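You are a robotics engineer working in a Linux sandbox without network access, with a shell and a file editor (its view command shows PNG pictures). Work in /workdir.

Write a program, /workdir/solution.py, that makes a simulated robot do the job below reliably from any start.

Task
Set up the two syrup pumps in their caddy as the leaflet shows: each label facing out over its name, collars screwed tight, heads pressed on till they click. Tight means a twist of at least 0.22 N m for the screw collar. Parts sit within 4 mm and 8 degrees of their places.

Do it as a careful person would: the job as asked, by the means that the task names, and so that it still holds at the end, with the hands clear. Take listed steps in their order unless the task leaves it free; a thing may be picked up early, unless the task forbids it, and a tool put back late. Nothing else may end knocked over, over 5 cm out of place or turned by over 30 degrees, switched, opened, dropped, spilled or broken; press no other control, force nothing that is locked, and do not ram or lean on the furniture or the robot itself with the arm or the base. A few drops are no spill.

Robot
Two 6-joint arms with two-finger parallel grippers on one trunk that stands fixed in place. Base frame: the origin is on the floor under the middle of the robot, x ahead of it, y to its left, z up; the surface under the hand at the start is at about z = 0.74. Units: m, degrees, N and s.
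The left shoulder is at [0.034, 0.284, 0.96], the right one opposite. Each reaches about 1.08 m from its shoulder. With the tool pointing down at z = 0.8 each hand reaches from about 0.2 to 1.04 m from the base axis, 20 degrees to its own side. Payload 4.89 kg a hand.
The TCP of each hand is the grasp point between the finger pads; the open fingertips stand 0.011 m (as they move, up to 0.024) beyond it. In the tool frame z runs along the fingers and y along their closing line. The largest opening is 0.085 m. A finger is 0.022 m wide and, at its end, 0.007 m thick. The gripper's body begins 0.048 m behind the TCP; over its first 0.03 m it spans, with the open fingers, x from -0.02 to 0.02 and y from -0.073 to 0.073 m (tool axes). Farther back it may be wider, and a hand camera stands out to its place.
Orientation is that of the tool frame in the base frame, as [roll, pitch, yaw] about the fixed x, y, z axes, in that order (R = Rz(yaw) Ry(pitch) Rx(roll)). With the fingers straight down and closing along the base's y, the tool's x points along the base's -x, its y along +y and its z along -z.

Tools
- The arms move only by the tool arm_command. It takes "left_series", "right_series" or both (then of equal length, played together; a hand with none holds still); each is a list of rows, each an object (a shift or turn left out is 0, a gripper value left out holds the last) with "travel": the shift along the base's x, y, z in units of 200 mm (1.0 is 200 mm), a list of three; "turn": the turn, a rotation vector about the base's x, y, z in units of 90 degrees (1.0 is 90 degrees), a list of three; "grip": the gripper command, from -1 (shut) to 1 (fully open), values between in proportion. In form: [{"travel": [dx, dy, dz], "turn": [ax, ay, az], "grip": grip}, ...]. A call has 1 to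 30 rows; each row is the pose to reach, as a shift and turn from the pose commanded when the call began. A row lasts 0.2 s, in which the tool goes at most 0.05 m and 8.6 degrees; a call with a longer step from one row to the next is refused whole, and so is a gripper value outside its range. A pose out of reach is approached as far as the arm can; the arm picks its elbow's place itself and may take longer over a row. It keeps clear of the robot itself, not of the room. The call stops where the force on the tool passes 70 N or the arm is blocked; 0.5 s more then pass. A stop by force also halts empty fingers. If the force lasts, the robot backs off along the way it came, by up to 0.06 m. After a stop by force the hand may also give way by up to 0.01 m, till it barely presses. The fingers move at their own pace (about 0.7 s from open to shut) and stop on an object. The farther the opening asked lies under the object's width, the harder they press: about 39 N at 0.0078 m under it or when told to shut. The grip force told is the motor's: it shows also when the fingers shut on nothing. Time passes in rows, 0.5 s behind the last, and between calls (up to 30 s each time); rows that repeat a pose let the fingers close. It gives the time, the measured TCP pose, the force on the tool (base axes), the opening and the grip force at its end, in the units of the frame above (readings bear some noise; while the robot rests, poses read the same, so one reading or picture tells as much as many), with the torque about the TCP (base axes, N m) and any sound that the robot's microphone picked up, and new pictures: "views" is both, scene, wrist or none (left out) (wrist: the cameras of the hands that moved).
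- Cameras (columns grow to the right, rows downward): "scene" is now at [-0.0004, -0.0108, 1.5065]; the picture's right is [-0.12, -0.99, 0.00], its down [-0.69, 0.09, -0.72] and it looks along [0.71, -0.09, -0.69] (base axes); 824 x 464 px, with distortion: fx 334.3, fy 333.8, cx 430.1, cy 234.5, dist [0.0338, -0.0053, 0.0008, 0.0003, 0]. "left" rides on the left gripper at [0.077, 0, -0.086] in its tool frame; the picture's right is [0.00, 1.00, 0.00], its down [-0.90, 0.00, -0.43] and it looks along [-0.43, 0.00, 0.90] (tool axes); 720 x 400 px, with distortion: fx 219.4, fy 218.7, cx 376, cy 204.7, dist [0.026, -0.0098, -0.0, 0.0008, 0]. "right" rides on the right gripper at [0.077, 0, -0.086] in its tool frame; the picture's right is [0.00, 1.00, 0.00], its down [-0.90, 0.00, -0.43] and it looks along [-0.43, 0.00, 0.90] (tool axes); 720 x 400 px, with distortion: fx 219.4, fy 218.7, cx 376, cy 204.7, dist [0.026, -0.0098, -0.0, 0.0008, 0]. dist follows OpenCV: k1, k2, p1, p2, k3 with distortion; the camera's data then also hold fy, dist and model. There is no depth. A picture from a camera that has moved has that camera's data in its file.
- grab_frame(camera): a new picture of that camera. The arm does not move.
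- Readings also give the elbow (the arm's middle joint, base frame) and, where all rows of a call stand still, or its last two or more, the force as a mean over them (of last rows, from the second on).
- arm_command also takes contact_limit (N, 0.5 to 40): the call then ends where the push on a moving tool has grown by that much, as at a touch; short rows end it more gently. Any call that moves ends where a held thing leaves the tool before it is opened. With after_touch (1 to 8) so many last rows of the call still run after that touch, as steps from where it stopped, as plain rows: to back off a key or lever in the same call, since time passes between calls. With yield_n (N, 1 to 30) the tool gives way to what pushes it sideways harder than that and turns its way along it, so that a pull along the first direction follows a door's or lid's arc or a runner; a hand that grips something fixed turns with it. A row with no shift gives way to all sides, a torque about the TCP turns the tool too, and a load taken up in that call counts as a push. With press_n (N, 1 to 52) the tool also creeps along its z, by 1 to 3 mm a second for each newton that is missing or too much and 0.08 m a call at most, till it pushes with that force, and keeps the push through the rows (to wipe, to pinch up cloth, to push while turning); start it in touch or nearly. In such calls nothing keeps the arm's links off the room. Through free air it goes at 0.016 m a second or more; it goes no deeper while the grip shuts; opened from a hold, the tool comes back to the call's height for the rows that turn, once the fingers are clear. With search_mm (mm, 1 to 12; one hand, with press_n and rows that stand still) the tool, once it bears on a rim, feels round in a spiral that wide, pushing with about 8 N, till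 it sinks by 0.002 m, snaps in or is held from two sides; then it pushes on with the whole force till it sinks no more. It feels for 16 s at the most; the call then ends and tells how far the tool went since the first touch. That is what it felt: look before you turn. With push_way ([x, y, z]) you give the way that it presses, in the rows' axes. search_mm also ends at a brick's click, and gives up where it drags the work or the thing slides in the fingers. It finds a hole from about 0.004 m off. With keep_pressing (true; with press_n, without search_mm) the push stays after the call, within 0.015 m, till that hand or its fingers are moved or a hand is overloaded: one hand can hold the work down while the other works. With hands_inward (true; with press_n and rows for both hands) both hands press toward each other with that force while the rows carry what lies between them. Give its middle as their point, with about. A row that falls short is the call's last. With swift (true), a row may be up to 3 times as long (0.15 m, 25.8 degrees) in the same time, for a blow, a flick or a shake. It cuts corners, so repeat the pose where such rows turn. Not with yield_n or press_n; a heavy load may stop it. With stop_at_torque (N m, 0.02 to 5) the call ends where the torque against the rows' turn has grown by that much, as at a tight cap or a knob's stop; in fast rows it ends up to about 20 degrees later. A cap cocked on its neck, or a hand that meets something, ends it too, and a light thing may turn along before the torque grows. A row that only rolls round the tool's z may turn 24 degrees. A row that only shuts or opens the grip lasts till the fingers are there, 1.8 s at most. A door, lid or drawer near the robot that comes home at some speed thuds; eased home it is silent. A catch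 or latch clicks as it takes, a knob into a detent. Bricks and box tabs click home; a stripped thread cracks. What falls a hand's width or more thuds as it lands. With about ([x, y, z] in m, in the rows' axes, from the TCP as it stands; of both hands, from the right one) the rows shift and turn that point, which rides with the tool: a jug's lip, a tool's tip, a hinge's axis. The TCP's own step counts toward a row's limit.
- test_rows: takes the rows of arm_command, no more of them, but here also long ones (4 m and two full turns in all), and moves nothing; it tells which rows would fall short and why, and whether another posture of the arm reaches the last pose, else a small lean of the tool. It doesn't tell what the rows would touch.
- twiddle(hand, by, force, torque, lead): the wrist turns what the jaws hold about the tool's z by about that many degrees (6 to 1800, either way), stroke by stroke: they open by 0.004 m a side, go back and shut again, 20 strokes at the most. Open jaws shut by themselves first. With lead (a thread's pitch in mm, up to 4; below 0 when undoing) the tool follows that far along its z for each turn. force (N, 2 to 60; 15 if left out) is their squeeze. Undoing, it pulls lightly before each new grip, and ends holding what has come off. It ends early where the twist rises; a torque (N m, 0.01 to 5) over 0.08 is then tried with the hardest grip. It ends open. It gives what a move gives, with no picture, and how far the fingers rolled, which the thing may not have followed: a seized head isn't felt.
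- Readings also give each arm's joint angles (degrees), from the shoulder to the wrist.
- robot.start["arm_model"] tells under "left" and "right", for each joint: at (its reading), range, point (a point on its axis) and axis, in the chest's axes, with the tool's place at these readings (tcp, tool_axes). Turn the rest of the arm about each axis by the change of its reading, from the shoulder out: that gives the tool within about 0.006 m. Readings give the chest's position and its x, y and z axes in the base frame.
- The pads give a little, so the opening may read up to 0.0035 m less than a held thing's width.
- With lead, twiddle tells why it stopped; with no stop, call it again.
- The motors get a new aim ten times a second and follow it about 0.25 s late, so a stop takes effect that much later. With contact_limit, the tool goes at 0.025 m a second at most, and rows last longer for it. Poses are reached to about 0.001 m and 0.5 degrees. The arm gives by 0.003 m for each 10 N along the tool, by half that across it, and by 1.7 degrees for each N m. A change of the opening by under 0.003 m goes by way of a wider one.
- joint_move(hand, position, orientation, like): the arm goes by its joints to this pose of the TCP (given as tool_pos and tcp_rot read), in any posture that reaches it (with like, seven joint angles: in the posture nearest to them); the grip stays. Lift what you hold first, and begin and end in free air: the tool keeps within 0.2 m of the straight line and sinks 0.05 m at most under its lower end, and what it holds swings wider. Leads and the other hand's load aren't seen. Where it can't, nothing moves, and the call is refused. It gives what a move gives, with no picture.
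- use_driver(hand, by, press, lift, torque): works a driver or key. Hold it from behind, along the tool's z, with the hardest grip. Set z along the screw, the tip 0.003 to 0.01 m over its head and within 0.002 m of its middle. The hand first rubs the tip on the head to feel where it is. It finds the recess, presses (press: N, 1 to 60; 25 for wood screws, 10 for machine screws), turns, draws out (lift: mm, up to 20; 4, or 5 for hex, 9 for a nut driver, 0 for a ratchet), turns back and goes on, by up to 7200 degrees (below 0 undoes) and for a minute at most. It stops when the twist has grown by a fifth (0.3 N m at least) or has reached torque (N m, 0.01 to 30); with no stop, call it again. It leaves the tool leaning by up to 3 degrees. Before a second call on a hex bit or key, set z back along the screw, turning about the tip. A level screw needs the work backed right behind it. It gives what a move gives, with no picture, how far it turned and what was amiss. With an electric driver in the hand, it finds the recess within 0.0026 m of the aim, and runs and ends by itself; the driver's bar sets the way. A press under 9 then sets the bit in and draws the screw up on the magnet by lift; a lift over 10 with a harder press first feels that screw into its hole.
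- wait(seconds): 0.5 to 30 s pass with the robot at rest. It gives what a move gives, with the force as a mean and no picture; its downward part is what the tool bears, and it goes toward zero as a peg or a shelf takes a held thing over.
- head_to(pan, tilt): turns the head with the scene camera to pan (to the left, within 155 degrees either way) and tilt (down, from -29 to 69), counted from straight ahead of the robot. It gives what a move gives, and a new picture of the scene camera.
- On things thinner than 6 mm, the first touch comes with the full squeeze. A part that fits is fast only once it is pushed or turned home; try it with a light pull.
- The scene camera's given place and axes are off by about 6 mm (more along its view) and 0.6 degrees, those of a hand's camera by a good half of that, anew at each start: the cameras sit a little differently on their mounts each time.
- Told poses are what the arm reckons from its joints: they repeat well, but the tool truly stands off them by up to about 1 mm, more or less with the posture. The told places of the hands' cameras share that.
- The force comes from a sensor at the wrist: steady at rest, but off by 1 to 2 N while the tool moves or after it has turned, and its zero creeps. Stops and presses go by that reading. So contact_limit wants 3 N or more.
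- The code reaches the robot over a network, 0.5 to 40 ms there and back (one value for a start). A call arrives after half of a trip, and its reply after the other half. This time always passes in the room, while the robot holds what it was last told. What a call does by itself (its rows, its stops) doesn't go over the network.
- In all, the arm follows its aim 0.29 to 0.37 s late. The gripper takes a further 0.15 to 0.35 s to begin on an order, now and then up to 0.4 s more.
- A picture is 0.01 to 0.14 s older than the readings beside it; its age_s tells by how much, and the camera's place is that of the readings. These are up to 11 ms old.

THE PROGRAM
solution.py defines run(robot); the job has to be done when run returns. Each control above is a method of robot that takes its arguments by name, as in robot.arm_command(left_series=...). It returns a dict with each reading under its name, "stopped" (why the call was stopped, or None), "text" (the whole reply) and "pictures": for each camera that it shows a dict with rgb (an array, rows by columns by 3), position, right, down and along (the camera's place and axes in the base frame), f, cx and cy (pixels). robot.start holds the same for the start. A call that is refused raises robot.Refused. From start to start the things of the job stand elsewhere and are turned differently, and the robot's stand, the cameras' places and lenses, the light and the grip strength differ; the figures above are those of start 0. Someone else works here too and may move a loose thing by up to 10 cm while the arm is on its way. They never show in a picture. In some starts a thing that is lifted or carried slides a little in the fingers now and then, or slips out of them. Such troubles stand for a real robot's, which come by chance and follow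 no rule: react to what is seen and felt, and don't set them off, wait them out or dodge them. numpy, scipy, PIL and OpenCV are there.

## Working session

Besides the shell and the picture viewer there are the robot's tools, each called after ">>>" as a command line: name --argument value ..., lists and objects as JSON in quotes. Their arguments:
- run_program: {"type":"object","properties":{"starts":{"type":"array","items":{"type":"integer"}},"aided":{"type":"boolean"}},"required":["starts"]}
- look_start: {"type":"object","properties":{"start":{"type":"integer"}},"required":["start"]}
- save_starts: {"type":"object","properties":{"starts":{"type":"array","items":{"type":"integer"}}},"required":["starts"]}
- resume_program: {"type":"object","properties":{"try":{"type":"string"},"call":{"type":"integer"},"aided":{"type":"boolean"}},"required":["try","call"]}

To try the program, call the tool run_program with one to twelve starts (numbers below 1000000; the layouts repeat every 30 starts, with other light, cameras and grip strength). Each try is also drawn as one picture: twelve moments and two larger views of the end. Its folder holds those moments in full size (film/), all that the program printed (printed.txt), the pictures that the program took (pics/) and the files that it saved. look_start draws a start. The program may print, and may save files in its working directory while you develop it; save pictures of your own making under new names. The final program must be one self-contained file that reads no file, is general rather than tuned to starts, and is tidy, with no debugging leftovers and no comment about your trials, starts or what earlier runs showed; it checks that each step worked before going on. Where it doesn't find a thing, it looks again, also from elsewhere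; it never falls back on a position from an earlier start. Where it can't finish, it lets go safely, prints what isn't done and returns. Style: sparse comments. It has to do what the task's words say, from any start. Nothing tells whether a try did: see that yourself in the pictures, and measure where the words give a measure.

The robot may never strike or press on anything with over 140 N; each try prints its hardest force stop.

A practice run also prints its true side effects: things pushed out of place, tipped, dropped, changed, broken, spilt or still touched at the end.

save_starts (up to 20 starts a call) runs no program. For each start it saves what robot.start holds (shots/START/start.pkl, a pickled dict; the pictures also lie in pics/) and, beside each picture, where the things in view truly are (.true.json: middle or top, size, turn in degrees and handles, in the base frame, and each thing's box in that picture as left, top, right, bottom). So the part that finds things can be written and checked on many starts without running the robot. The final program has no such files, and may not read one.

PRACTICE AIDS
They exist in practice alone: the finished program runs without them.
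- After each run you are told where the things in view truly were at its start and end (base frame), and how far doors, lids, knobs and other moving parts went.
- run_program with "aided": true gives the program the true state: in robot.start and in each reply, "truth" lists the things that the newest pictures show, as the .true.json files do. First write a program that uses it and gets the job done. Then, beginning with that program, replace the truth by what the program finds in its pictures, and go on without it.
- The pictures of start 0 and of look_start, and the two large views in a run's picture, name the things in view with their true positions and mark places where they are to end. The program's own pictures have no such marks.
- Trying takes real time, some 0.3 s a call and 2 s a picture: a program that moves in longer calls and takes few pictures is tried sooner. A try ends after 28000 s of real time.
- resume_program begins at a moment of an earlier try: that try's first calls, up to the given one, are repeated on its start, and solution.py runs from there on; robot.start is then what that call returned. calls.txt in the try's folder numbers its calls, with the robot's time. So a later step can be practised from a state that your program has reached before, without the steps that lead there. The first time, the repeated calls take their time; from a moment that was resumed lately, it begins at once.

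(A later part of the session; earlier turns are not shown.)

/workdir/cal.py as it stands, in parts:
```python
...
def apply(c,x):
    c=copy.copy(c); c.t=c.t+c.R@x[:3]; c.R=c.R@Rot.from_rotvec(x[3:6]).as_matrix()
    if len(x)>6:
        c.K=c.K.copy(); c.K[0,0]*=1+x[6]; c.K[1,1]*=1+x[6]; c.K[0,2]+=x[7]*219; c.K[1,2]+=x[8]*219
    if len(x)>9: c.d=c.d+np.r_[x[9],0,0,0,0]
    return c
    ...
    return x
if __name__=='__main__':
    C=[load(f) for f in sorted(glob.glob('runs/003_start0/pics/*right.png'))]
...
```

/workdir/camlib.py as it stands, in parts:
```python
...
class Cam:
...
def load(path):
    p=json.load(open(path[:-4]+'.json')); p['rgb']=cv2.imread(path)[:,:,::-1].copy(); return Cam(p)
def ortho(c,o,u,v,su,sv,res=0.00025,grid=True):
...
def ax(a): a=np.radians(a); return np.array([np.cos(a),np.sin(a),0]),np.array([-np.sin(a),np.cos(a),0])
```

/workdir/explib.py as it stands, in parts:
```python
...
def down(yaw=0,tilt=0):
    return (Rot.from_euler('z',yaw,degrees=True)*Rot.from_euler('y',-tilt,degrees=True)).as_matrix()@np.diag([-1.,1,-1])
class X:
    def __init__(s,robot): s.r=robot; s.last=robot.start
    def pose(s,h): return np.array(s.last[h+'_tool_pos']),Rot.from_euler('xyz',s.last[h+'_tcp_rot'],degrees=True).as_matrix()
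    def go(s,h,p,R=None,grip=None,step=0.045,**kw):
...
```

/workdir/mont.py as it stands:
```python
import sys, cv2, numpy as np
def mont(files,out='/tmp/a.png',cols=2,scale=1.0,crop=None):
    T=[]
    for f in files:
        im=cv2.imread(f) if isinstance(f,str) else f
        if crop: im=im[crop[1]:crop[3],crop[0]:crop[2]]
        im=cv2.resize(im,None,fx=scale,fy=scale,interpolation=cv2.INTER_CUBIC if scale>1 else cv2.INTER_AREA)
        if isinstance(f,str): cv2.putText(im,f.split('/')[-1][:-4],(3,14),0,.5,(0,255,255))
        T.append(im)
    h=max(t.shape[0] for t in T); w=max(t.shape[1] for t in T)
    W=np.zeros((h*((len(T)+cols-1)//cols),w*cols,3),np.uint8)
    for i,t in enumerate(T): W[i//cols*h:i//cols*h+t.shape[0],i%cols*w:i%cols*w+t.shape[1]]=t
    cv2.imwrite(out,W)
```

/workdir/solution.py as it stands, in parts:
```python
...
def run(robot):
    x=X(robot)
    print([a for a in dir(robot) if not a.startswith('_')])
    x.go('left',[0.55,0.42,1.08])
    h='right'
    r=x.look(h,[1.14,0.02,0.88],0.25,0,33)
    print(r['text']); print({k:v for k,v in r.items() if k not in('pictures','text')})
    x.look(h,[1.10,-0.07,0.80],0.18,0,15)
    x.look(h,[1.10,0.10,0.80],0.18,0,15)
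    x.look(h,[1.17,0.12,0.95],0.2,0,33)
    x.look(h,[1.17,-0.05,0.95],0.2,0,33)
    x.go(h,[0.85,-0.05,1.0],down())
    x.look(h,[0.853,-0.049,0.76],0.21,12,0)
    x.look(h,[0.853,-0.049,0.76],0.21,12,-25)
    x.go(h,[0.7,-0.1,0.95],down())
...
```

View /tmp/a.png

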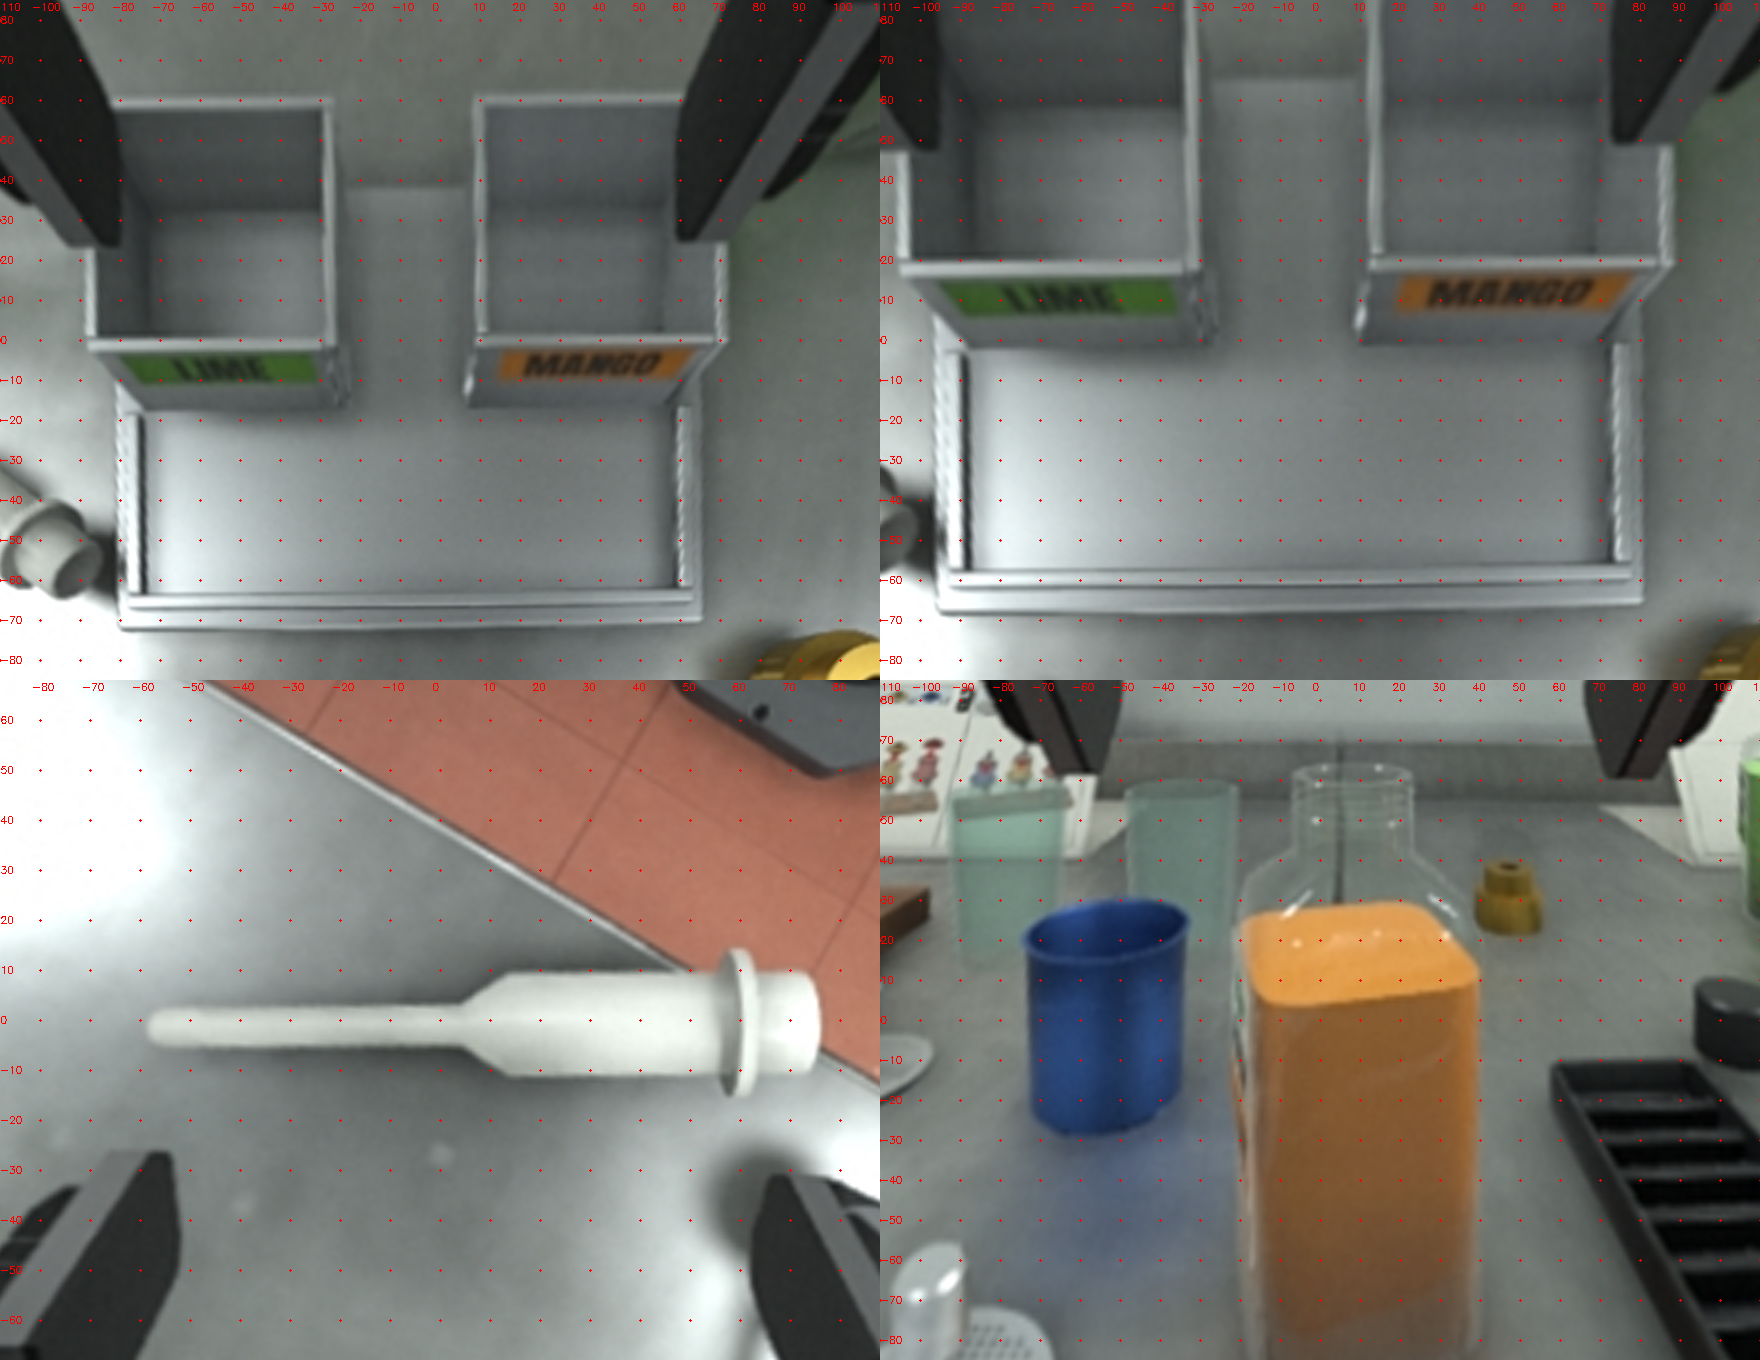

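```bash
cd /workdir; python3 -c "
import cv2,glob,numpy as np
I=np.array([cv2.imread(f) for f in sorted(glob.glob('runs/003_start0/pics/*right.png'))]).astype(float)
m=I.mean(0)[210:400,340:720]; m=(255*(m/160).clip(0,1)**0.6).astype(np.uint8)
m=cv2.resize(m,None,fx=4,fy=4,interpolation=cv2.INTER_CUBIC)
for x in range(340,720,20):
    cv2.putText(m,str(x),((x-340)*4-8,10),0,.35,(0,0,255))
    for y in range(220,400,20): cv2.circle(m,((x-340)*4+2,(y-210)*4+2),1,(0,0,255),-1); cv2.putText(m,str(y),(0,(y-210)*4),0,.35,(0,0,255))
cv2.imwrite('/tmp/a.png',m)"
```

```text
(no output)
```

View /tmp/a.png

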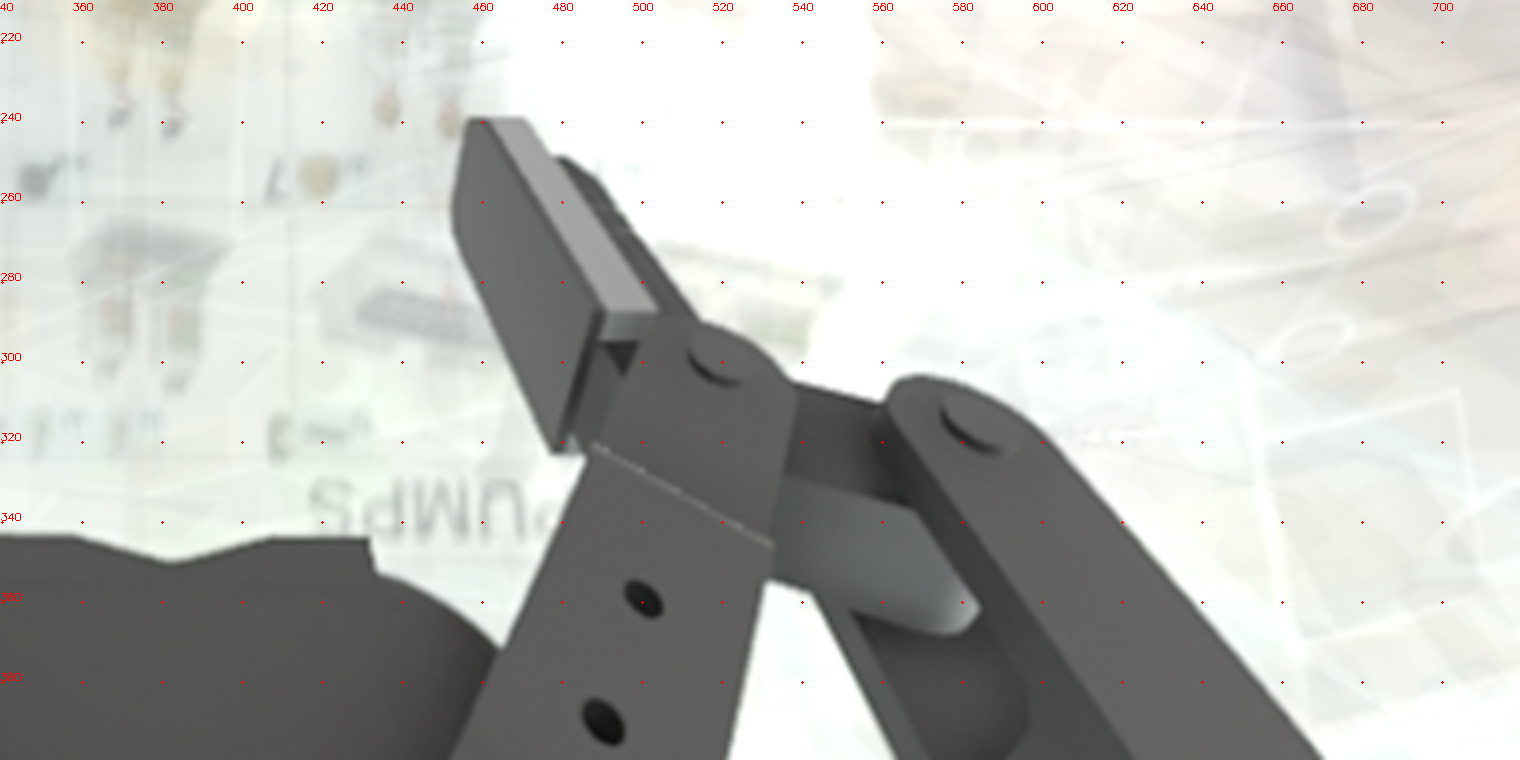

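```bash
cd /workdir; cat > grip_fit.py <<'E'
from camlib import *
import glob, itertools
from scipy.optimize import least_squares
from scipy.spatial.transform import Rotation as Rot
from scipy.ndimage import map_coordinates
import scipy.sparse as sp
# nominal mount from the data
Ts=[];Rs=[];imgs=[]
N=len(glob.glob('shots/*'))
for f in sorted(glob.glob('shots/*/start.pkl'),key=lambda s:int(s.split('/')[1])):
    s=pickle.load(open(f,'rb'))
    for h in('right','left'):
        R=Rot.from_euler('xyz',s[h+'_tcp_rot'],degrees=True).as_matrix(); c=Cam(s['pictures'][h])
        Ts.append(R.T@(c.t-s[h+'_tool_pos'])); Rs.append(R.T@c.R); imgs.append(c.rgb)
T0=np.mean(Ts,0); R0=Rot.from_matrix(Rs).mean().as_matrix(); print(T0,np.std(Ts,0),R0,np.degrees(np.arcsin(-R0[0,2])))
K,D=c.K,c.d
def proj(P,x):
    q=((P-T0)@R0-x[:3])@Rot.from_rotvec(x[3:6]).as_matrix()
    a=q[...,0]/q[...,2]; b=q[...,1]/q[...,2]; r2=a*a+b*b; g=1+D[0]*r2+D[1]*r2*r2
    return np.stack([K[0,0]*(a*g+2*D[2]*a*b+D[3]*(r2+2*a*a))+K[0,2],K[1,1]*(b*g+D[2]*(r2+2*b*b)+2*D[3]*a*b)+K[1,2]],-1)
seg=[((458.5,239),(468,239),.011),((452.3,261),(455.3,242),None),((476,319),(453.5,270),-.011),((492,258.5),(511,285.5),.0075),((467,366),(483.5,328),.0195),((529.5,360),(523,390),.0195),((559,391),(545.5,363),-.0135),((604,322),(662,390),.0135),((410,344),(428,344),.03),((386,349.3),(404,344.7),.03),((541,305.3),(557,309.2),.0075)]
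x0=np.array([-.0012,0,-.004,0,0,0,0])
def back(uv,xx):
    n=cv2.undistortPoints(np.array(uv,float).reshape(1,1,2),K,D)[0,0]; d=R0@np.r_[n,1]; o=T0+R0@x0[:3]
    return o+d*((xx-o[0])/d[0] if xx is not None else (.0426-o[1])/d[1])
S=np.array([[back(a,x),back(b,x)] for a,b,x in seg]); print(np.round(S*1000,1).reshape(-1,6))
n=7; w=np.linspace(0,1,n)[None,:,None]
def pts(S):
    S2=np.concatenate([S,S[:,::-1]*[1,-1,1]]); return S2[:,:1]*(1-w)+S2[:,1:]*w
def normals(U):
    t=U[:,-1]-U[:,0]; t/=np.linalg.norm(t,axis=1,keepdims=True); return np.repeat(np.c_[t[:,1],-t[:,0]][:,None],n,1)
def samp(g,U): return map_coordinates(g,[U[...,1],U[...,0]],order=1,mode='nearest')
def measure(g,U,Nn,r):
    s=np.arange(-r-1,r+1.01,.25); p=samp(g,U[...,None,:]+Nn[...,None,:]*s[:,None])
    d=p[...,8:]-p[...,:-8]; s=s[4:-4]
    dk=d*(p[...,:-8]<95)
    k=dk.argmax(-1); W=np.clip(d-0.5*np.take_along_axis(d,k[...,None],-1),0,None)*(np.abs(s-s[k][...,None])<1.6)
    off=(W*s).sum(-1)/(W.sum(-1)+1e-9); ok=(dk.max(-1)>15)&(U[...,1]<396)&(np.abs(s[k])<r-.4)
    return U+Nn*off[...,None],ok
def fit(g,S,x=None):
    P=pts(S)
    if x is None:
        b=cv2.GaussianBlur(np.clip(g,45,90),(0,0),2.); Nn=normals(proj(P,np.zeros(6))); best=-1e9
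        for t in itertools.product(np.arange(-7,7.1,1),np.arange(-7,7.1,1),np.arange(-12,12.1,1.5)):
            y=np.r_[np.array(t)/1000,0,0,0,0]; U=proj(P[:,1::2],y); sc=(samp(b,U+2.5*Nn[:,1::2])-samp(b,U-2.5*Nn[:,1::2])).sum()
            if sc>best: best,x=sc,y
    for r in(5,3.5,3):
        U=proj(P,x); Nn=normals(U); Q,ok=measure(g,U,Nn,r)
        x=least_squares(lambda y:(((proj(P,y)-Q)*Nn).sum(-1)+y[6]*100)[ok],x,loss='cauchy',f_scale=.25,x_scale=.001).x
    e=(((proj(P,x)-Q)*Nn).sum(-1)+x[6]*100)
    return x,Q,Nn,ok,e
if __name__=='__main__':
    G=[cv2.cvtColor(i,cv2.COLOR_RGB2GRAY).astype(np.float32) for i in imgs]
    X=[None]*len(G)
    for it in range(3):
        F=[fit(g,S,x) for g,x in zip(G,X)]; X=np.array([f[0] for f in F])
        print(it,np.round([np.median(np.abs(f[4][f[3]])) for f in F][:20],2))
        S1=S.copy(); dirs=S1[:,1]-S1[:,0]; dirs/=np.linalg.norm(dirs,axis=1,keepdims=True)
        def res(z):
            S=z[:S1.size].reshape(S1.shape); X=z[S1.size:].reshape(-1,7); P=pts(S)
            r=[((((proj(P,x)-f[1])*f[2]).sum(-1)+x[6]*100)*f[3]).ravel() for x,f in zip(X,F)]
            r=np.concatenate(r)/.2; r=np.sign(r)*np.sqrt(np.log1p(r*r/2)*2)
            return np.r_[r,(X/[.002,.002,.003,.0035,.0035,.0035,.003]).ravel()*2,((S-S1)*dirs[:,None]).sum(-1).ravel()/1e-4,(S[1:3,:,1].mean()-.04265)/2e-5]
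        z=np.r_[S.ravel(),X.ravel()]; m=len(res(z)); J=sp.lil_matrix((m,len(z))); J[:,:S.size]=1; k=F[0][3].size
        for i in range(len(X)): J[i*k:(i+1)*k,S.size+7*i:S.size+7*i+7]=1; J[len(X)*k+7*i:len(X)*k+7*i+7,S.size+7*i:S.size+7*i+7]=1
        from scipy.optimize._numdiff import approx_derivative
        for _ in range(12):
            A=approx_derivative(res,z,method='2-point',abs_step=1e-7,sparsity=J); H=(A.T@A).toarray(); z=z-np.linalg.solve(H+1e-9*np.diag(np.diag(H))+np.eye(len(z))*1e4,A.T@res(z))*.7
        S=z[:S.size].reshape(S.shape); X=z[S.size:].reshape(-1,7)
    print(np.round(S*1000,2).reshape(-1,6)); print(X.mean(0)*1000,X.std(0)*1000); print(np.round(X[:6]*1000,2))
    print(np.round([np.median(np.abs(f[4][f[3]])) for f in F],2))
    np.savez('grip_fit.npz',S=S,X=X)
E
time python3 grip_fit.py
```

```text
[ 7.68417124e-02 -2.51753018e-05 -8.58979966e-02] [0.00070976 0.00057735 0.00033744] [[-2.23240129e-05 -9.02596341e-01 -4.30487914e-01]
 [ 9.99999997e-01  9.82258264e-06 -7.24523011e-05]
 [ 6.96236850e-05 -4.30487915e-01  9.02596338e-01]] 25.498528403598424
[[ 11.   43.    9.3  11.   48.1   9.3]
 [ -5.3  42.6  10.9   7.4  42.6  11.6]
 [-11.   43.7 -21.6 -11.   43.8   9.8]
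 [  7.5  56.   -2.4   7.5  55.6 -19.8]
 [ 19.5  21.  -57.5  19.5  29.4 -47.6]
 [ 19.5  37.  -56.   19.5  31.6 -62.3]
 [-13.5  62.3 -47.4 -13.5  63.9 -38.3]
 [ 13.5  72.  -40.9  13.5  69.4 -59.9]
 [ 30.    6.2 -58.9  30.   10.2 -58.8]
 [ 30.    0.9 -60.   30.    4.9 -59. ]
 [  7.5  61.4 -29.6   7.5  66.2 -31.3]]
0 [0.29 0.2  0.23 0.27 0.28 0.28 0.27 0.26 0.23 0.37 0.31 0.29 0.23 0.18
 0.31 0.32 0.23 0.2  0.29 0.24]
1 [0.12 0.12 0.1  0.14 0.15 0.16 0.13 0.16 0.18 0.15 0.11 0.15 0.11 0.12
 0.12 0.18 0.18 0.27 0.14 0.12]
2 [0.09 0.12 0.1  0.1  0.11 0.13 0.11 0.11 0.15 0.13 0.11 0.13 0.09 0.1
 0.1  0.17 0.12 0.51 0.14 0.13]
[[ 10.81  43.01   7.21  10.58  48.07   7.72]
 [ -5.43  42.64  10.98   7.44  42.53  10.57]
 [-10.94  42.49 -21.65 -11.51  42.9    9.82]
 [  7.26  55.55  -2.41   7.16  55.64 -19.85]
 [ 16.43  21.78 -58.11  16.33  30.25 -48.21]
 [ 17.09  38.28 -57.01  16.8   32.9  -63.39]
 [-11.78  60.91 -47.31 -10.54  61.36 -37.98]
 [ 12.04  73.5  -40.98  12.1   70.99 -60.11]
 [ 10.02   6.12 -48.95   9.87  10.16 -48.45]
 [ 10.79  -1.19 -51.23   9.73   2.66 -49.93]
 [  7.13  60.8  -31.54   7.02  65.59 -33.17]]
[ 0.32570387  0.09817112  0.19521795  0.01457971  0.92979868 -0.85485225
  0.02404406] [2.1664691  1.9886999  3.84201281 2.88533496 3.35624009 3.29405952
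 0.95954375]
[[-2.02  0.75 -6.6  -2.94 -1.78 -1.12 -0.04]
 [ 0.76 -2.27  0.67  0.02 -2.    2.44  0.93]
 [ 2.03  0.35 -0.15 -0.76  7.91 -3.39  1.13]
 [-2.23 -0.82 -4.08 -1.48  4.29 -1.37  0.92]
 [ 1.9  -1.32  2.91 -4.68  4.97 -6.25  1.33]
 [-3.09  2.79 -1.44  1.34  1.77  4.38  0.85]]
[0.09 0.12 0.1  0.1  0.11 0.13 0.11 0.11 0.15 0.13 0.11 0.13 0.09 0.1
 0.1  0.17 0.12 0.51 0.14 0.13 0.12 0.1  0.14 0.11 0.12 0.1  0.12 0.12
 0.16 0.13 0.11 0.12 0.14 0.11 0.11 0.16 0.1  0.13 0.15 0.13 0.11 0.15
 0.12 0.1  0.12 0.12 0.14 0.12 0.12 0.11 0.11 0.12 0.12 0.12 0.12 0.18
 0.11 0.11 0.13 0.1 ]
real	1m12.152s
user	1m9.706s
sys	0m2.607s
```

```bash
cd /workdir; python3 -c "
from cal import *; from mont import *
X=np.load('grip_fit.npz')['X']; x=X[0,:6]
d='runs/003_start0/pics/'
L=lambda n: apply(load(d+n+'_right.png'),x)
c=L('009'); u,v=ax(-78)
A=ortho(c,[.853,-.049,.785],u,v,.11,.085); B=ortho(c,[.853,-.049,.75],u,v,.11,.085)
c=L('013'); u,v=ax(120.5)
C=ortho(c,[.645,-.098,.7505],u*.995+[0,0,.1],v,.088,.026,res=.0002)
c=L('025')
D=ortho(c,[.739,-.437,.81],[0,1,0],[0,0,1],.055,.085)
c=apply(load(d+'033_left.png'),X[1,:6]); u,v=ax(12)
E=ortho(c,[.702,.143,.80],u,[0,0,1],.055,.085)
F=ortho(L('014'),[.791,-.194,.76],ax(-25)[1],[0,0,1],.044,.042,res=.0002)
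G=ortho(L('014'),[.85,-.258,.76],ax(85)[0],[0,0,1],.044,.042,res=.0002)
mont([A,B,np.vstack([C,np.hstack([F,G])]),np.hstack([D,E])])
"
```

```text
(no output)
```

View /tmp/a.png

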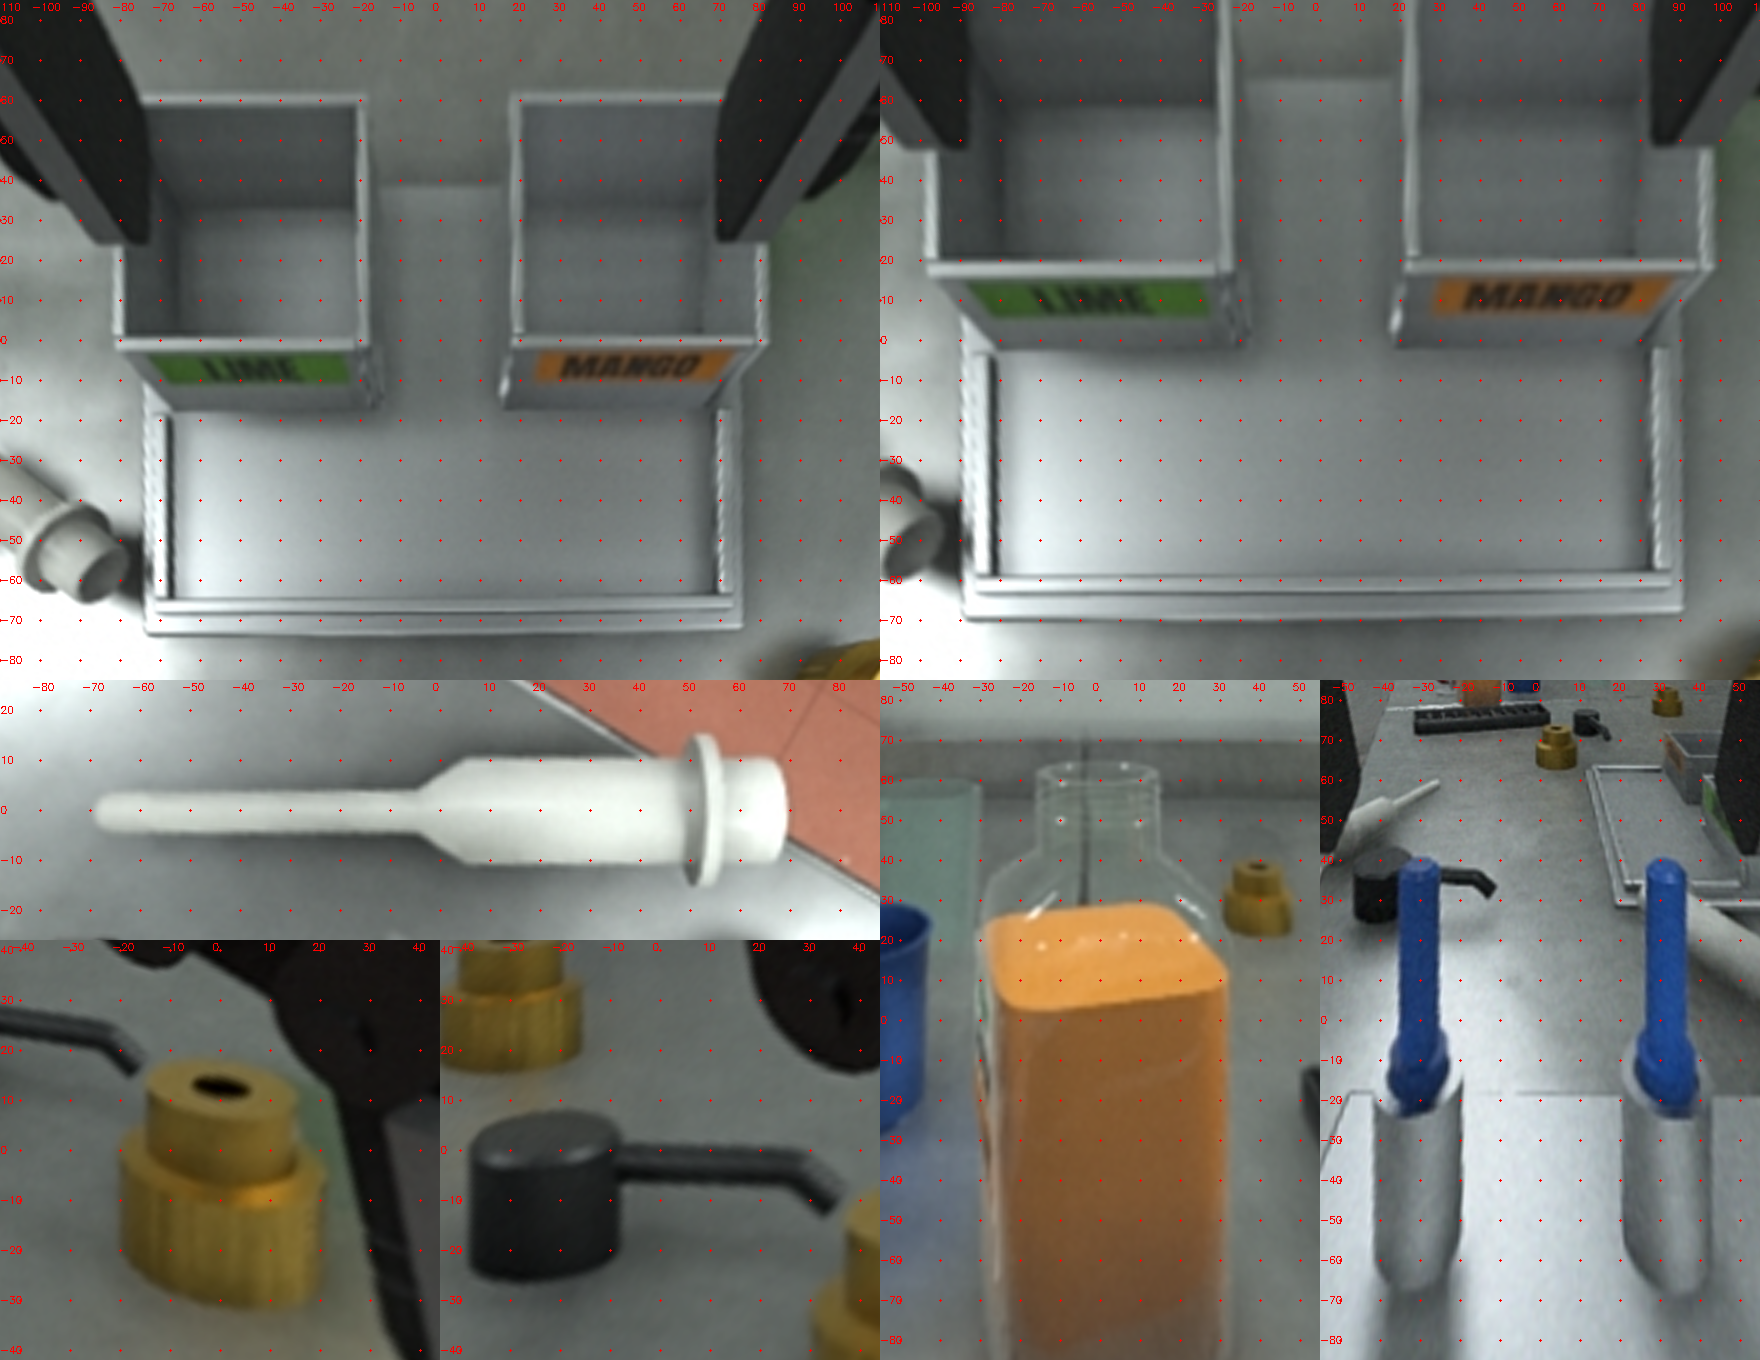

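```bash
cd /workdir; cat >> explib.py <<'E'
    def grip(s,h,w,**kw):
        g=float(np.clip(w/0.0425-1,-1,1))
        s.last=s.r.arm_command(**{h+'_series':[dict(grip=g)]*3},**kw); s.say(h,'grip'); return s.last
    def say(s,h,tag):
        r=s.last; extra=[l for l in r['text'].split('\n') if not l.startswith(('left_','right_','chest','head pan','clock')) and 'joints allow' not in l]
        print(tag,r['clock'],r[h+'_tool_pos'],r[h+'_tcp_rot'],'F',r[h+'_force'],'T',r[h+'_wrist_torque'],'gap',r[h+'_finger_gap'],r[h+'_finger_force'],'stopped:',r['stopped'],extra,{k:v for k,v in r.items() if not k.startswith(('left_','right_','chest','head pan','clock','text','pictures','truth','stopped'))})
    def tru(s,*names):
        r=s.r.grab_frame(camera='scene')
        for t in r.get('truth',[]):
            if any(n in t['name'] for n in names): print('   TRUE',t['name'],t['centre'],t.get('yaw'),t.get('tilt'),t.get('foot_top_z'))
def ax(a): a=np.radians(a); return np.array([np.cos(a),np.sin(a),0]),np.array([-np.sin(a),np.cos(a),0])
Z=np.array([0,0,1.])
E
cat explib.py > solution.py; cat >> solution.py <<'E'
def run(robot):
    x=X(robot); h='right'
    x.go('left',[0.5,0.45,1.08])
    u,v=ax(-78); C=np.array([.853,-.049,0])
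    p=np.array([0.734,-0.336,0])
    x.go(h,p+Z*.9,down(-3)); x.go(h,p+Z*.765); x.grip(h,0,views='wrist')
    x.go(h,p+Z*.85); x.say(h,'lift')
    q=C-v*.030
    x.go(h,q+Z*.85,down(-78)); x.go(h,q+Z*.785,views='wrist'); x.say(h,'above')
    x.go(h,q+Z*.762,step=.005,contact_limit=5); x.say(h,'down'); x.grip(h,.065); x.go(h,q+Z*.95); x.tru('catcher','caddy')
    p=np.array([.739,-.437,0])
    x.go(h,p+Z*.95,down(-13),grip=0.5); x.go(h,p+Z*.877); x.grip(h,0,views='wrist'); x.go(h,p+Z*.95); x.say(h,'lift')
    q=C+u*.05+v*.030
    x.go(h,q+Z*.935,down(-78)); x.say(h,'above');  x.tru('mango')
    x.go(h,q+Z*.87,step=.005,contact_limit=6); x.say(h,'down'); x.grip(h,.05); x.go(h,q+Z*.93,views='wrist'); x.tru('mango','caddy')
    a=ax(120.5)[0]*np.cos(.095)+Z*np.sin(.095); B=np.array([.645,-.098,.7505]); up=np.cross(a,np.cross(Z,a)); up/=np.linalg.norm(up)
    zt=-(a+up)/2**.5; xt=(up-a)/2**.5; R=np.c_[xt,np.cross(zt,xt),zt]
    corner=B+a*.0565+up*.003; g=corner-zt*.024-xt*.011
    x.go(h,[.7,-.1,.98],down(0)); x.go(h,[.65,-.1,.95],down(120.5)); x.go(h,g-zt*.06,R,grip=0.05,views='wrist'); x.go(h,g,step=.005,contact_limit=5); x.say(h,'at barrel'); x.grip(h,0,views='wrist')
    x.go(h,g+Z*.15,views='wrist'); x.say(h,'lift')
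    R2=down(180+20,-45); top=R.T@(B+a*.067-g)
    x.go(h,[.65,-.1,1.03],down(120.5,-45)); x.say(h,'upright'); x.tru('barrel')
    R2=down(170,-45)
    x.go(h,q+Z*1.02-R2@top,R2,views='both'); x.say(h,'above'); x.tru('barrel')
    x.go(h,q+Z*.885-R2@top,step=.005,contact_limit=5,views='both'); x.say(h,'down'); x.tru('barrel','mango')
    x.grip(h,.045); x.go(h,x.pose(h)[0]-R2[:,2]*.06,views='wrist'); x.tru('barrel','mango')
    x.go(h,[.7,-.1,1.03],down(90)); x.go(h,[.672,.136,.95],down(30),grip=-.2)
    x.go(h,[.672,.136,.845],views='wrist'); x.grip(h,0,views='wrist'); x.go(h,[.672,.136,1.0]); x.say(h,'lift'); x.tru('plunger')
E
```

```text
(no output)
```

>>> run_program --starts '[0]' --aided true

```text
start 0: the program ran to its end; ended at 69 s after 42 calls; force stops 0; side effects: sp plunger1 is still touched; picture: runs/004_start0/film.png
truly, at the start (base frame, m): syrup caddy middle [0.853, -0.049, 0.762], turned -78.0 degrees; drip catcher middle [0.734, -0.336, 0.748], turned -3.0 degrees; lime syrup bottle middle [0.992, -0.167, 0.806], turned 23.0 degrees; pump barrel middle [0.809, 0.098, 0.753], turned -25.0 degrees; pump plunger middle [0.732, 0.15, 0.792], turned -78.0 degrees; mango syrup bottle middle [0.739, -0.437, 0.806], turned -13.0 degrees; pump barrel middle [0.645, -0.098, 0.75], turned -153.0 degrees; pump plunger middle [0.672, 0.136, 0.792], turned -78.0 degrees; screw collar middle [0.979, -0.342, 0.756], turned -91.0 degrees; pump head middle [0.672, -0.001, 0.752], turned 107.0 degrees; screw collar middle [0.791, -0.194, 0.756], turned 99.0 degrees; pump head middle [0.85, -0.258, 0.752], turned 175.0 degrees; coffee press middle [0.705, -0.525, 0.757], turned -90.0 degrees; drying stand middle [0.763, 0.156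, 0.803], turned -78.0 degrees; blue brewing cup middle [0.82, -0.525, 0.77], turned -90.0 degrees
truly, at the end (base frame, m): syrup caddy middle [0.853, -0.049, 0.762], turned -78.0 degrees; drip catcher middle [0.824, -0.055, 0.756], turned -78.0 degrees; lime syrup bottle middle [0.992, -0.167, 0.806], turned 23.0 degrees; pump barrel middle [0.809, 0.098, 0.753], turned -25.0 degrees; pump plunger middle [0.732, 0.15, 0.792], turned -78.0 degrees; mango syrup bottle middle [0.893, -0.092, 0.814], turned -76.0 degrees; pump barrel middle [1.037, -0.056, 0.75], turned 163.0 degrees; pump plunger middle [0.672, 0.136, 0.947], turned -78.0 degrees; screw collar middle [0.979, -0.342, 0.756], turned -91.0 degrees; pump head middle [0.673, -0.001, 0.752], turned 107.0 degrees; screw collar middle [0.791, -0.194, 0.756], turned 99.0 degrees; pump head middle [0.85, -0.258, 0.752], turned 175.0 degrees; drying stand middle [0.763, 0.156, 0.803], turned -78.0 degrees; red tape gun middle [0.824, 0.369, 0.769], turned 10.0 degrees; brown carton right bottom flap middle [0.71, 0.57, 0.744], turned to -0.0 degrees (shut 90.0, open 0.0); brown carton back bottom flap middle [0.706, 0.6, 0.751], turned to 0.0 degrees (shut 90.0, open 0.0)
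truly, parts that move: brown carton right bottom flap turns from 90 (shut) to 0 (open) degrees: -0 at the start, -0 to -0 on the way, -0 at the end; brown carton back bottom flap turns from 90 (shut) to 0 (open) degrees: 0 at the start, 0 to 0 on the way, 0 at the end
] [179.6, -45.0, -59.0] F [0.1, -0.2, -0.6] T [-0.02, 0.01, -0.01] gap 0.0208 38.9 stopped: None [] {"right joints allow a turn about the tool's z of": [260.0, -80.0]}
   TRUE pump barrel [0.809, 0.098, 0.753] -25.0 87 [0.735, 0.771]
   TRUE pump barrel [0.692, -0.17, 1.018] -149.0 90 [0.997, 1.039]
above 49.6 [0.8784, -0.0892, 1.0332] [-179.6, -45.0, -10.4] F [0.5, -0.4, -1.0] T [0.03, -0.01, -0.01] gap 0.0208 38.5 stopped: None [] {"right joints allow a turn about the tool's z of": [330.0, -10.0]}
   TRUE pump barrel [0.809, 0.098, 0.753] -25.0 87 [0.735, 0.771]
   TRUE pump barrel [0.959, -0.103, 1.021] -99.0 90 [1.0, 1.042]
STOP stopped in row 28 (right hand): the force on the tool changed by as much as was asked; the commanded pose now lies on the row's line, as far along as the tool got
down 55.8 [0.8787, -0.0892, 0.9077] [-179.5, -45.0, -10.5] F [-0.2, 0.0, 1.6] T [0.0, 0.02, -0.01] gap 0.0208 38.8 stopped: stopped in row 28 (right hand): the force on the tool changed by as much as was asked; the commanded pose now lies on the row's line, as far along as the tool got ["stopped in row 28 (right hand): the force on the tool changed by as much as was asked; the commanded pose now lies on the row's line, as far along as the tool got"] {"right joints allow a turn about the tool's z of": [330.0, -10.0]}
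   TRUE pump barrel [0.809, 0.098, 0.753] -25.0 87 [0.735, 0.771]
   TRUE mango syrup bottle [0.893, -0.092, 0.814] -76.0 0 [0.748, 0.88]
   TRUE pump barrel [0.959, -0.103, 0.895] -100.0 90 [0.874, 0.916]
grip 57.5 [0.8787, -0.0892, 0.9077] [-179.5, -45.0, -10.5] F [-0.1, 0.4, 0.7] T [-0.03, 0.06, -0.02] gap 0.0447 0.0 stopped: None ['heard: thud'] {"right joints allow a turn about the tool's z of": [330.0, -10.0], 'heard': 'thud'}
   TRUE pump barrel [0.809, 0.098, 0.753] -25.0 87 [0.735, 0.771]
   TRUE mango syrup bottle [0.893, -0.092, 0.814] -76.0 0 [0.748, 0.88]
   TRUE pump barrel [1.037, -0.056, 0.75] 163.0 84 [0.723, 0.778]
grip 67.2 [0.6722, 0.1361, 0.8448] [179.8, -0.3, -149.7] F [-2.6, 1.8, -1.8] T [-0.39, -0.4, 0.12] gap 0.0099 38.6 stopped: None [] {"right joints allow a turn about the tool's z of": [170.0, -170.0]}
lift 68.6 [0.6719, 0.136, 0.9997] [179.8, -0.3, -149.7] F [-2.7, 2.0, -2.7] T [-0.42, -0.42, 0.09] gap 0.0099 38.5 stopped: None [] {"right joints allow a turn about the tool's z of": [170.0, -170.0]}
   TRUE pump plunger [0.732, 0.15, 0.792] -78.0 0 [0.746, 0.838]
   TRUE pump plunger [0.672, 0.136, 0.947] -78.0 0 [0.901, 0.993]
```

```bash
cd /workdir; sed -i "s/,extra,{k:v.*$/,extra)/; s/'stopped:',r\['stopped'\],//" explib.py; head -22 runs/004_start0/printed.txt | cut -c1-200; cat runs/004_start0/calls.txt | tr '\n' ';'; python3 -c "
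from mont import *; import glob
f=sorted(glob.glob('runs/004_start0/pics/*right.png')); print(f)
mont([f[i] for i in (1,2,3,4,5,6,7,8,12)],cols=3,scale=1.6,crop=(180,60,580,380))"
```

```text
grip 6.6 [0.734, -0.3361, 0.7647] [179.9, 0.0, 177.1] F [0.3, -0.1, 0.4] T [0.01, -0.01, 0.01] gap 0.0541 38.4 stopped: None [] {"right joints allow a turn about the tool's z of": [170.0, -170.0]}
lift 7.7 [0.7333, -0.3359, 0.8494] [179.9, 0.0, 177.1] F [0.1, 0.2, -0.8] T [-0.04, 0.0, -0.01] gap 0.0541 38.2 stopped: None [] {"right joints allow a turn about the tool's z of": [170.0, -170.0]}
above 11.3 [0.8241, -0.0553, 0.7859] [180.0, -0.1, 102.1] F [-3.0, 3.5, -1.0] T [-0.56, -0.45, 0.12] gap 0.0541 38.4 stopped: None [] {"right joints allow a turn about the tool's z of": [80.0, -270.0]
STOP stopped in row 5 (right hand): the force on the tool changed by as much as was asked; the commanded pose now lies on the row's line, as far along as the tool got
down 12.8 [0.824, -0.0552, 0.7744] [-179.9, -0.1, 102.1] F [-0.2, -0.5, 0.9] T [0.08, 0.01, 0.0] gap 0.0541 39.0 stopped: stopped in row 5 (right hand): the force on the tool changed by as much as was
grip 14.5 [0.824, -0.0552, 0.7745] [180.0, -0.1, 102.1] F [0.3, -0.4, 0.1] T [0.06, 0.04, 0.0] gap 0.0647 0.0 stopped: None [] {"right joints allow a turn about the tool's z of": [80.0, -270.0]}
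   TRUE syrup caddy [0.853, -0.049, 0.762] -78.0 0 [0.74, 0.785]
   TRUE drip catcher [0.824, -0.055, 0.756] -78.0 0 [0.748, 0.765]
grip 21.6 [0.7385, -0.4366, 0.8777] [-179.8, 0.1, 166.9] F [2.3, -3.6, 3.2] T [0.37, 0.4, -0.1] gap 0.0307 38.5 stopped: None [] {"right joints allow a turn about the tool's z of": [170.0, -170.0]}
lift 22.7 [0.7386, -0.4375, 0.9493] [-179.9, 0.0, 166.8] F [2.6, -2.8, -3.7] T [0.45, 0.38, -0.11] gap 0.0307 38.3 stopped: None [] {"right joints allow a turn about the tool's z of": [170.0, -170.0]}
above 25.5 [0.894, -0.0909, 0.9353] [-179.9, 0.1, 101.8] F [-0.5, -0.5, -3.9] T [0.07, -0.06, -0.01] gap 0.0307 39.2 stopped: None [] {"right joints allow a turn about the tool's z of": [80.0, -260.0]
   TRUE mango syrup bottle [0.893, -0.092, 0.864] -76.0 1 [0.797, 0.931]
STOP stopped in row 13 (right hand): the force on the tool changed by as much as was asked; the commanded pose now lies on the row's line, as far along as the tool got
down 28.7 [0.8939, -0.0916, 0.8856] [179.8, 0.1, 101.8] F [0.4, 0.4, -2.4] T [-0.01, -0.16, 0.0] gap 0.0304 38.4 stopped: stopped in row 13 (right hand): the force on the tool changed by as much as wa
grip 30.6 [0.8925, -0.0922, 0.8856] [179.7, 0.1, 101.8] F [-0.2, 0.4, -0.2] T [-0.04, -0.02, 0.0] gap 0.0499 0.1 stopped: None [] {"right joints allow a turn about the tool's z of": [80.0, -260.0]}
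   TRUE syrup caddy [0.853, -0.049, 0.762] -78.0 0 [0.74, 0.785]
   TRUE mango syrup bottle [0.893, -0.092, 0.814] -76.0 0 [0.748, 0.88]
at barrel 42.8 [0.6044, -0.0296, 0.7705] [179.6, -39.4, -59.3] F [0.2, 0.2, 0.0] T [-0.03, 0.03, -0.02] gap 0.0452 0.1 stopped: None [] {"right joints allow a turn about the tool's z of": [250.0, -90.
grip 44.6 [0.6044, -0.0296, 0.7704] [179.6, -39.4, -59.3] F [-0.3, 0.4, -0.2] T [-0.07, -0.02, 0.02] gap 0.0208 38.8 stopped: None [] {"right joints allow a turn about the tool's z of": [250.0, -90.0]
lift 46.1 [0.6048, -0.0294, 0.92] [179.5, -39.4, -59.3] F [0.7, 0.6, -0.5] T [-0.1, 0.06, -0.09] gap 0.0208 38.2 stopped: None [] {"right joints allow a turn about the tool's z of": [250.0, -90.0]}
upright 47.5 [0.6496, -0.0997, 1.0296] [179.6, -45.0, -59.0] F [0.1, -0.2, -0.6] T [-0.02, 0.01, -0.01] gap 0.0208 38.9 stopped: None [] {"right joints allow a turn about the tool's z of": [260.0, -80
   TRUE pump barrel [0.809, 0.098, 0.753] -25.0 87 [0.735, 0.771]
1 1.9 s arm_command;2 3.3 s arm_command;3 4.8 s arm_command;4 6.6 s arm_command;5 7.7 s arm_command;6 10.3 s arm_command;7 11.3 s arm_command;8 12.8 s arm_command;9 14.5 s arm_command;10 16.0 s arm_command;11 16.0 s grab_frame;12 18.6 s arm_command;13 19.6 s arm_command;14 21.6 s arm_command;15 22.7 s arm_command;16 25.5 s arm_command;17 25.5 s grab_frame;18 28.7 s arm_command;19 30.6 s arm_command;20 31.4 s arm_command;21 31.4 s grab_frame;22 34.1 s arm_command;23 37.9 s arm_command;24 39.5 s arm_command;25 42.8 s arm_command;26 44.6 s arm_command;27 46.1 s arm_command;28 47.5 s arm_command;29 47.6 s grab_frame;30 49.6 s arm_command;31 49.6 s grab_frame;32 55.8 s arm_command;33 55.9 s grab_frame;34 57.5 s arm_command;35 58.6 s arm_command;36 58.6 s grab_frame;37 61.6 s arm_command;38 64.1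 s arm_command;39 65.3 s arm_command;40 67.2 s arm_command;41 68.6 s arm_command;42 68.6 s grab_frame;['runs/004_start0/pics/000_right.png', 'runs/004_start0/pics/004_right.png', 'runs/004_start0/pics/008_right.png', 'runs/004_start0/pics/016_right.png', 'runs/004_start0/pics/024_right.png', 'runs/004_start0/pics/029_right.png', 'runs/004_start0/pics/031_right.png', 'runs/004_start0/pics/033_right.png', 'runs/004_start0/pics/036_right.png', 'runs/004_start0/pics/038_right.png', 'runs/004_start0/pics/041_right.png', 'runs/004_start0/pics/046_right.png', 'runs/004_start0/pics/047_right.png']
```

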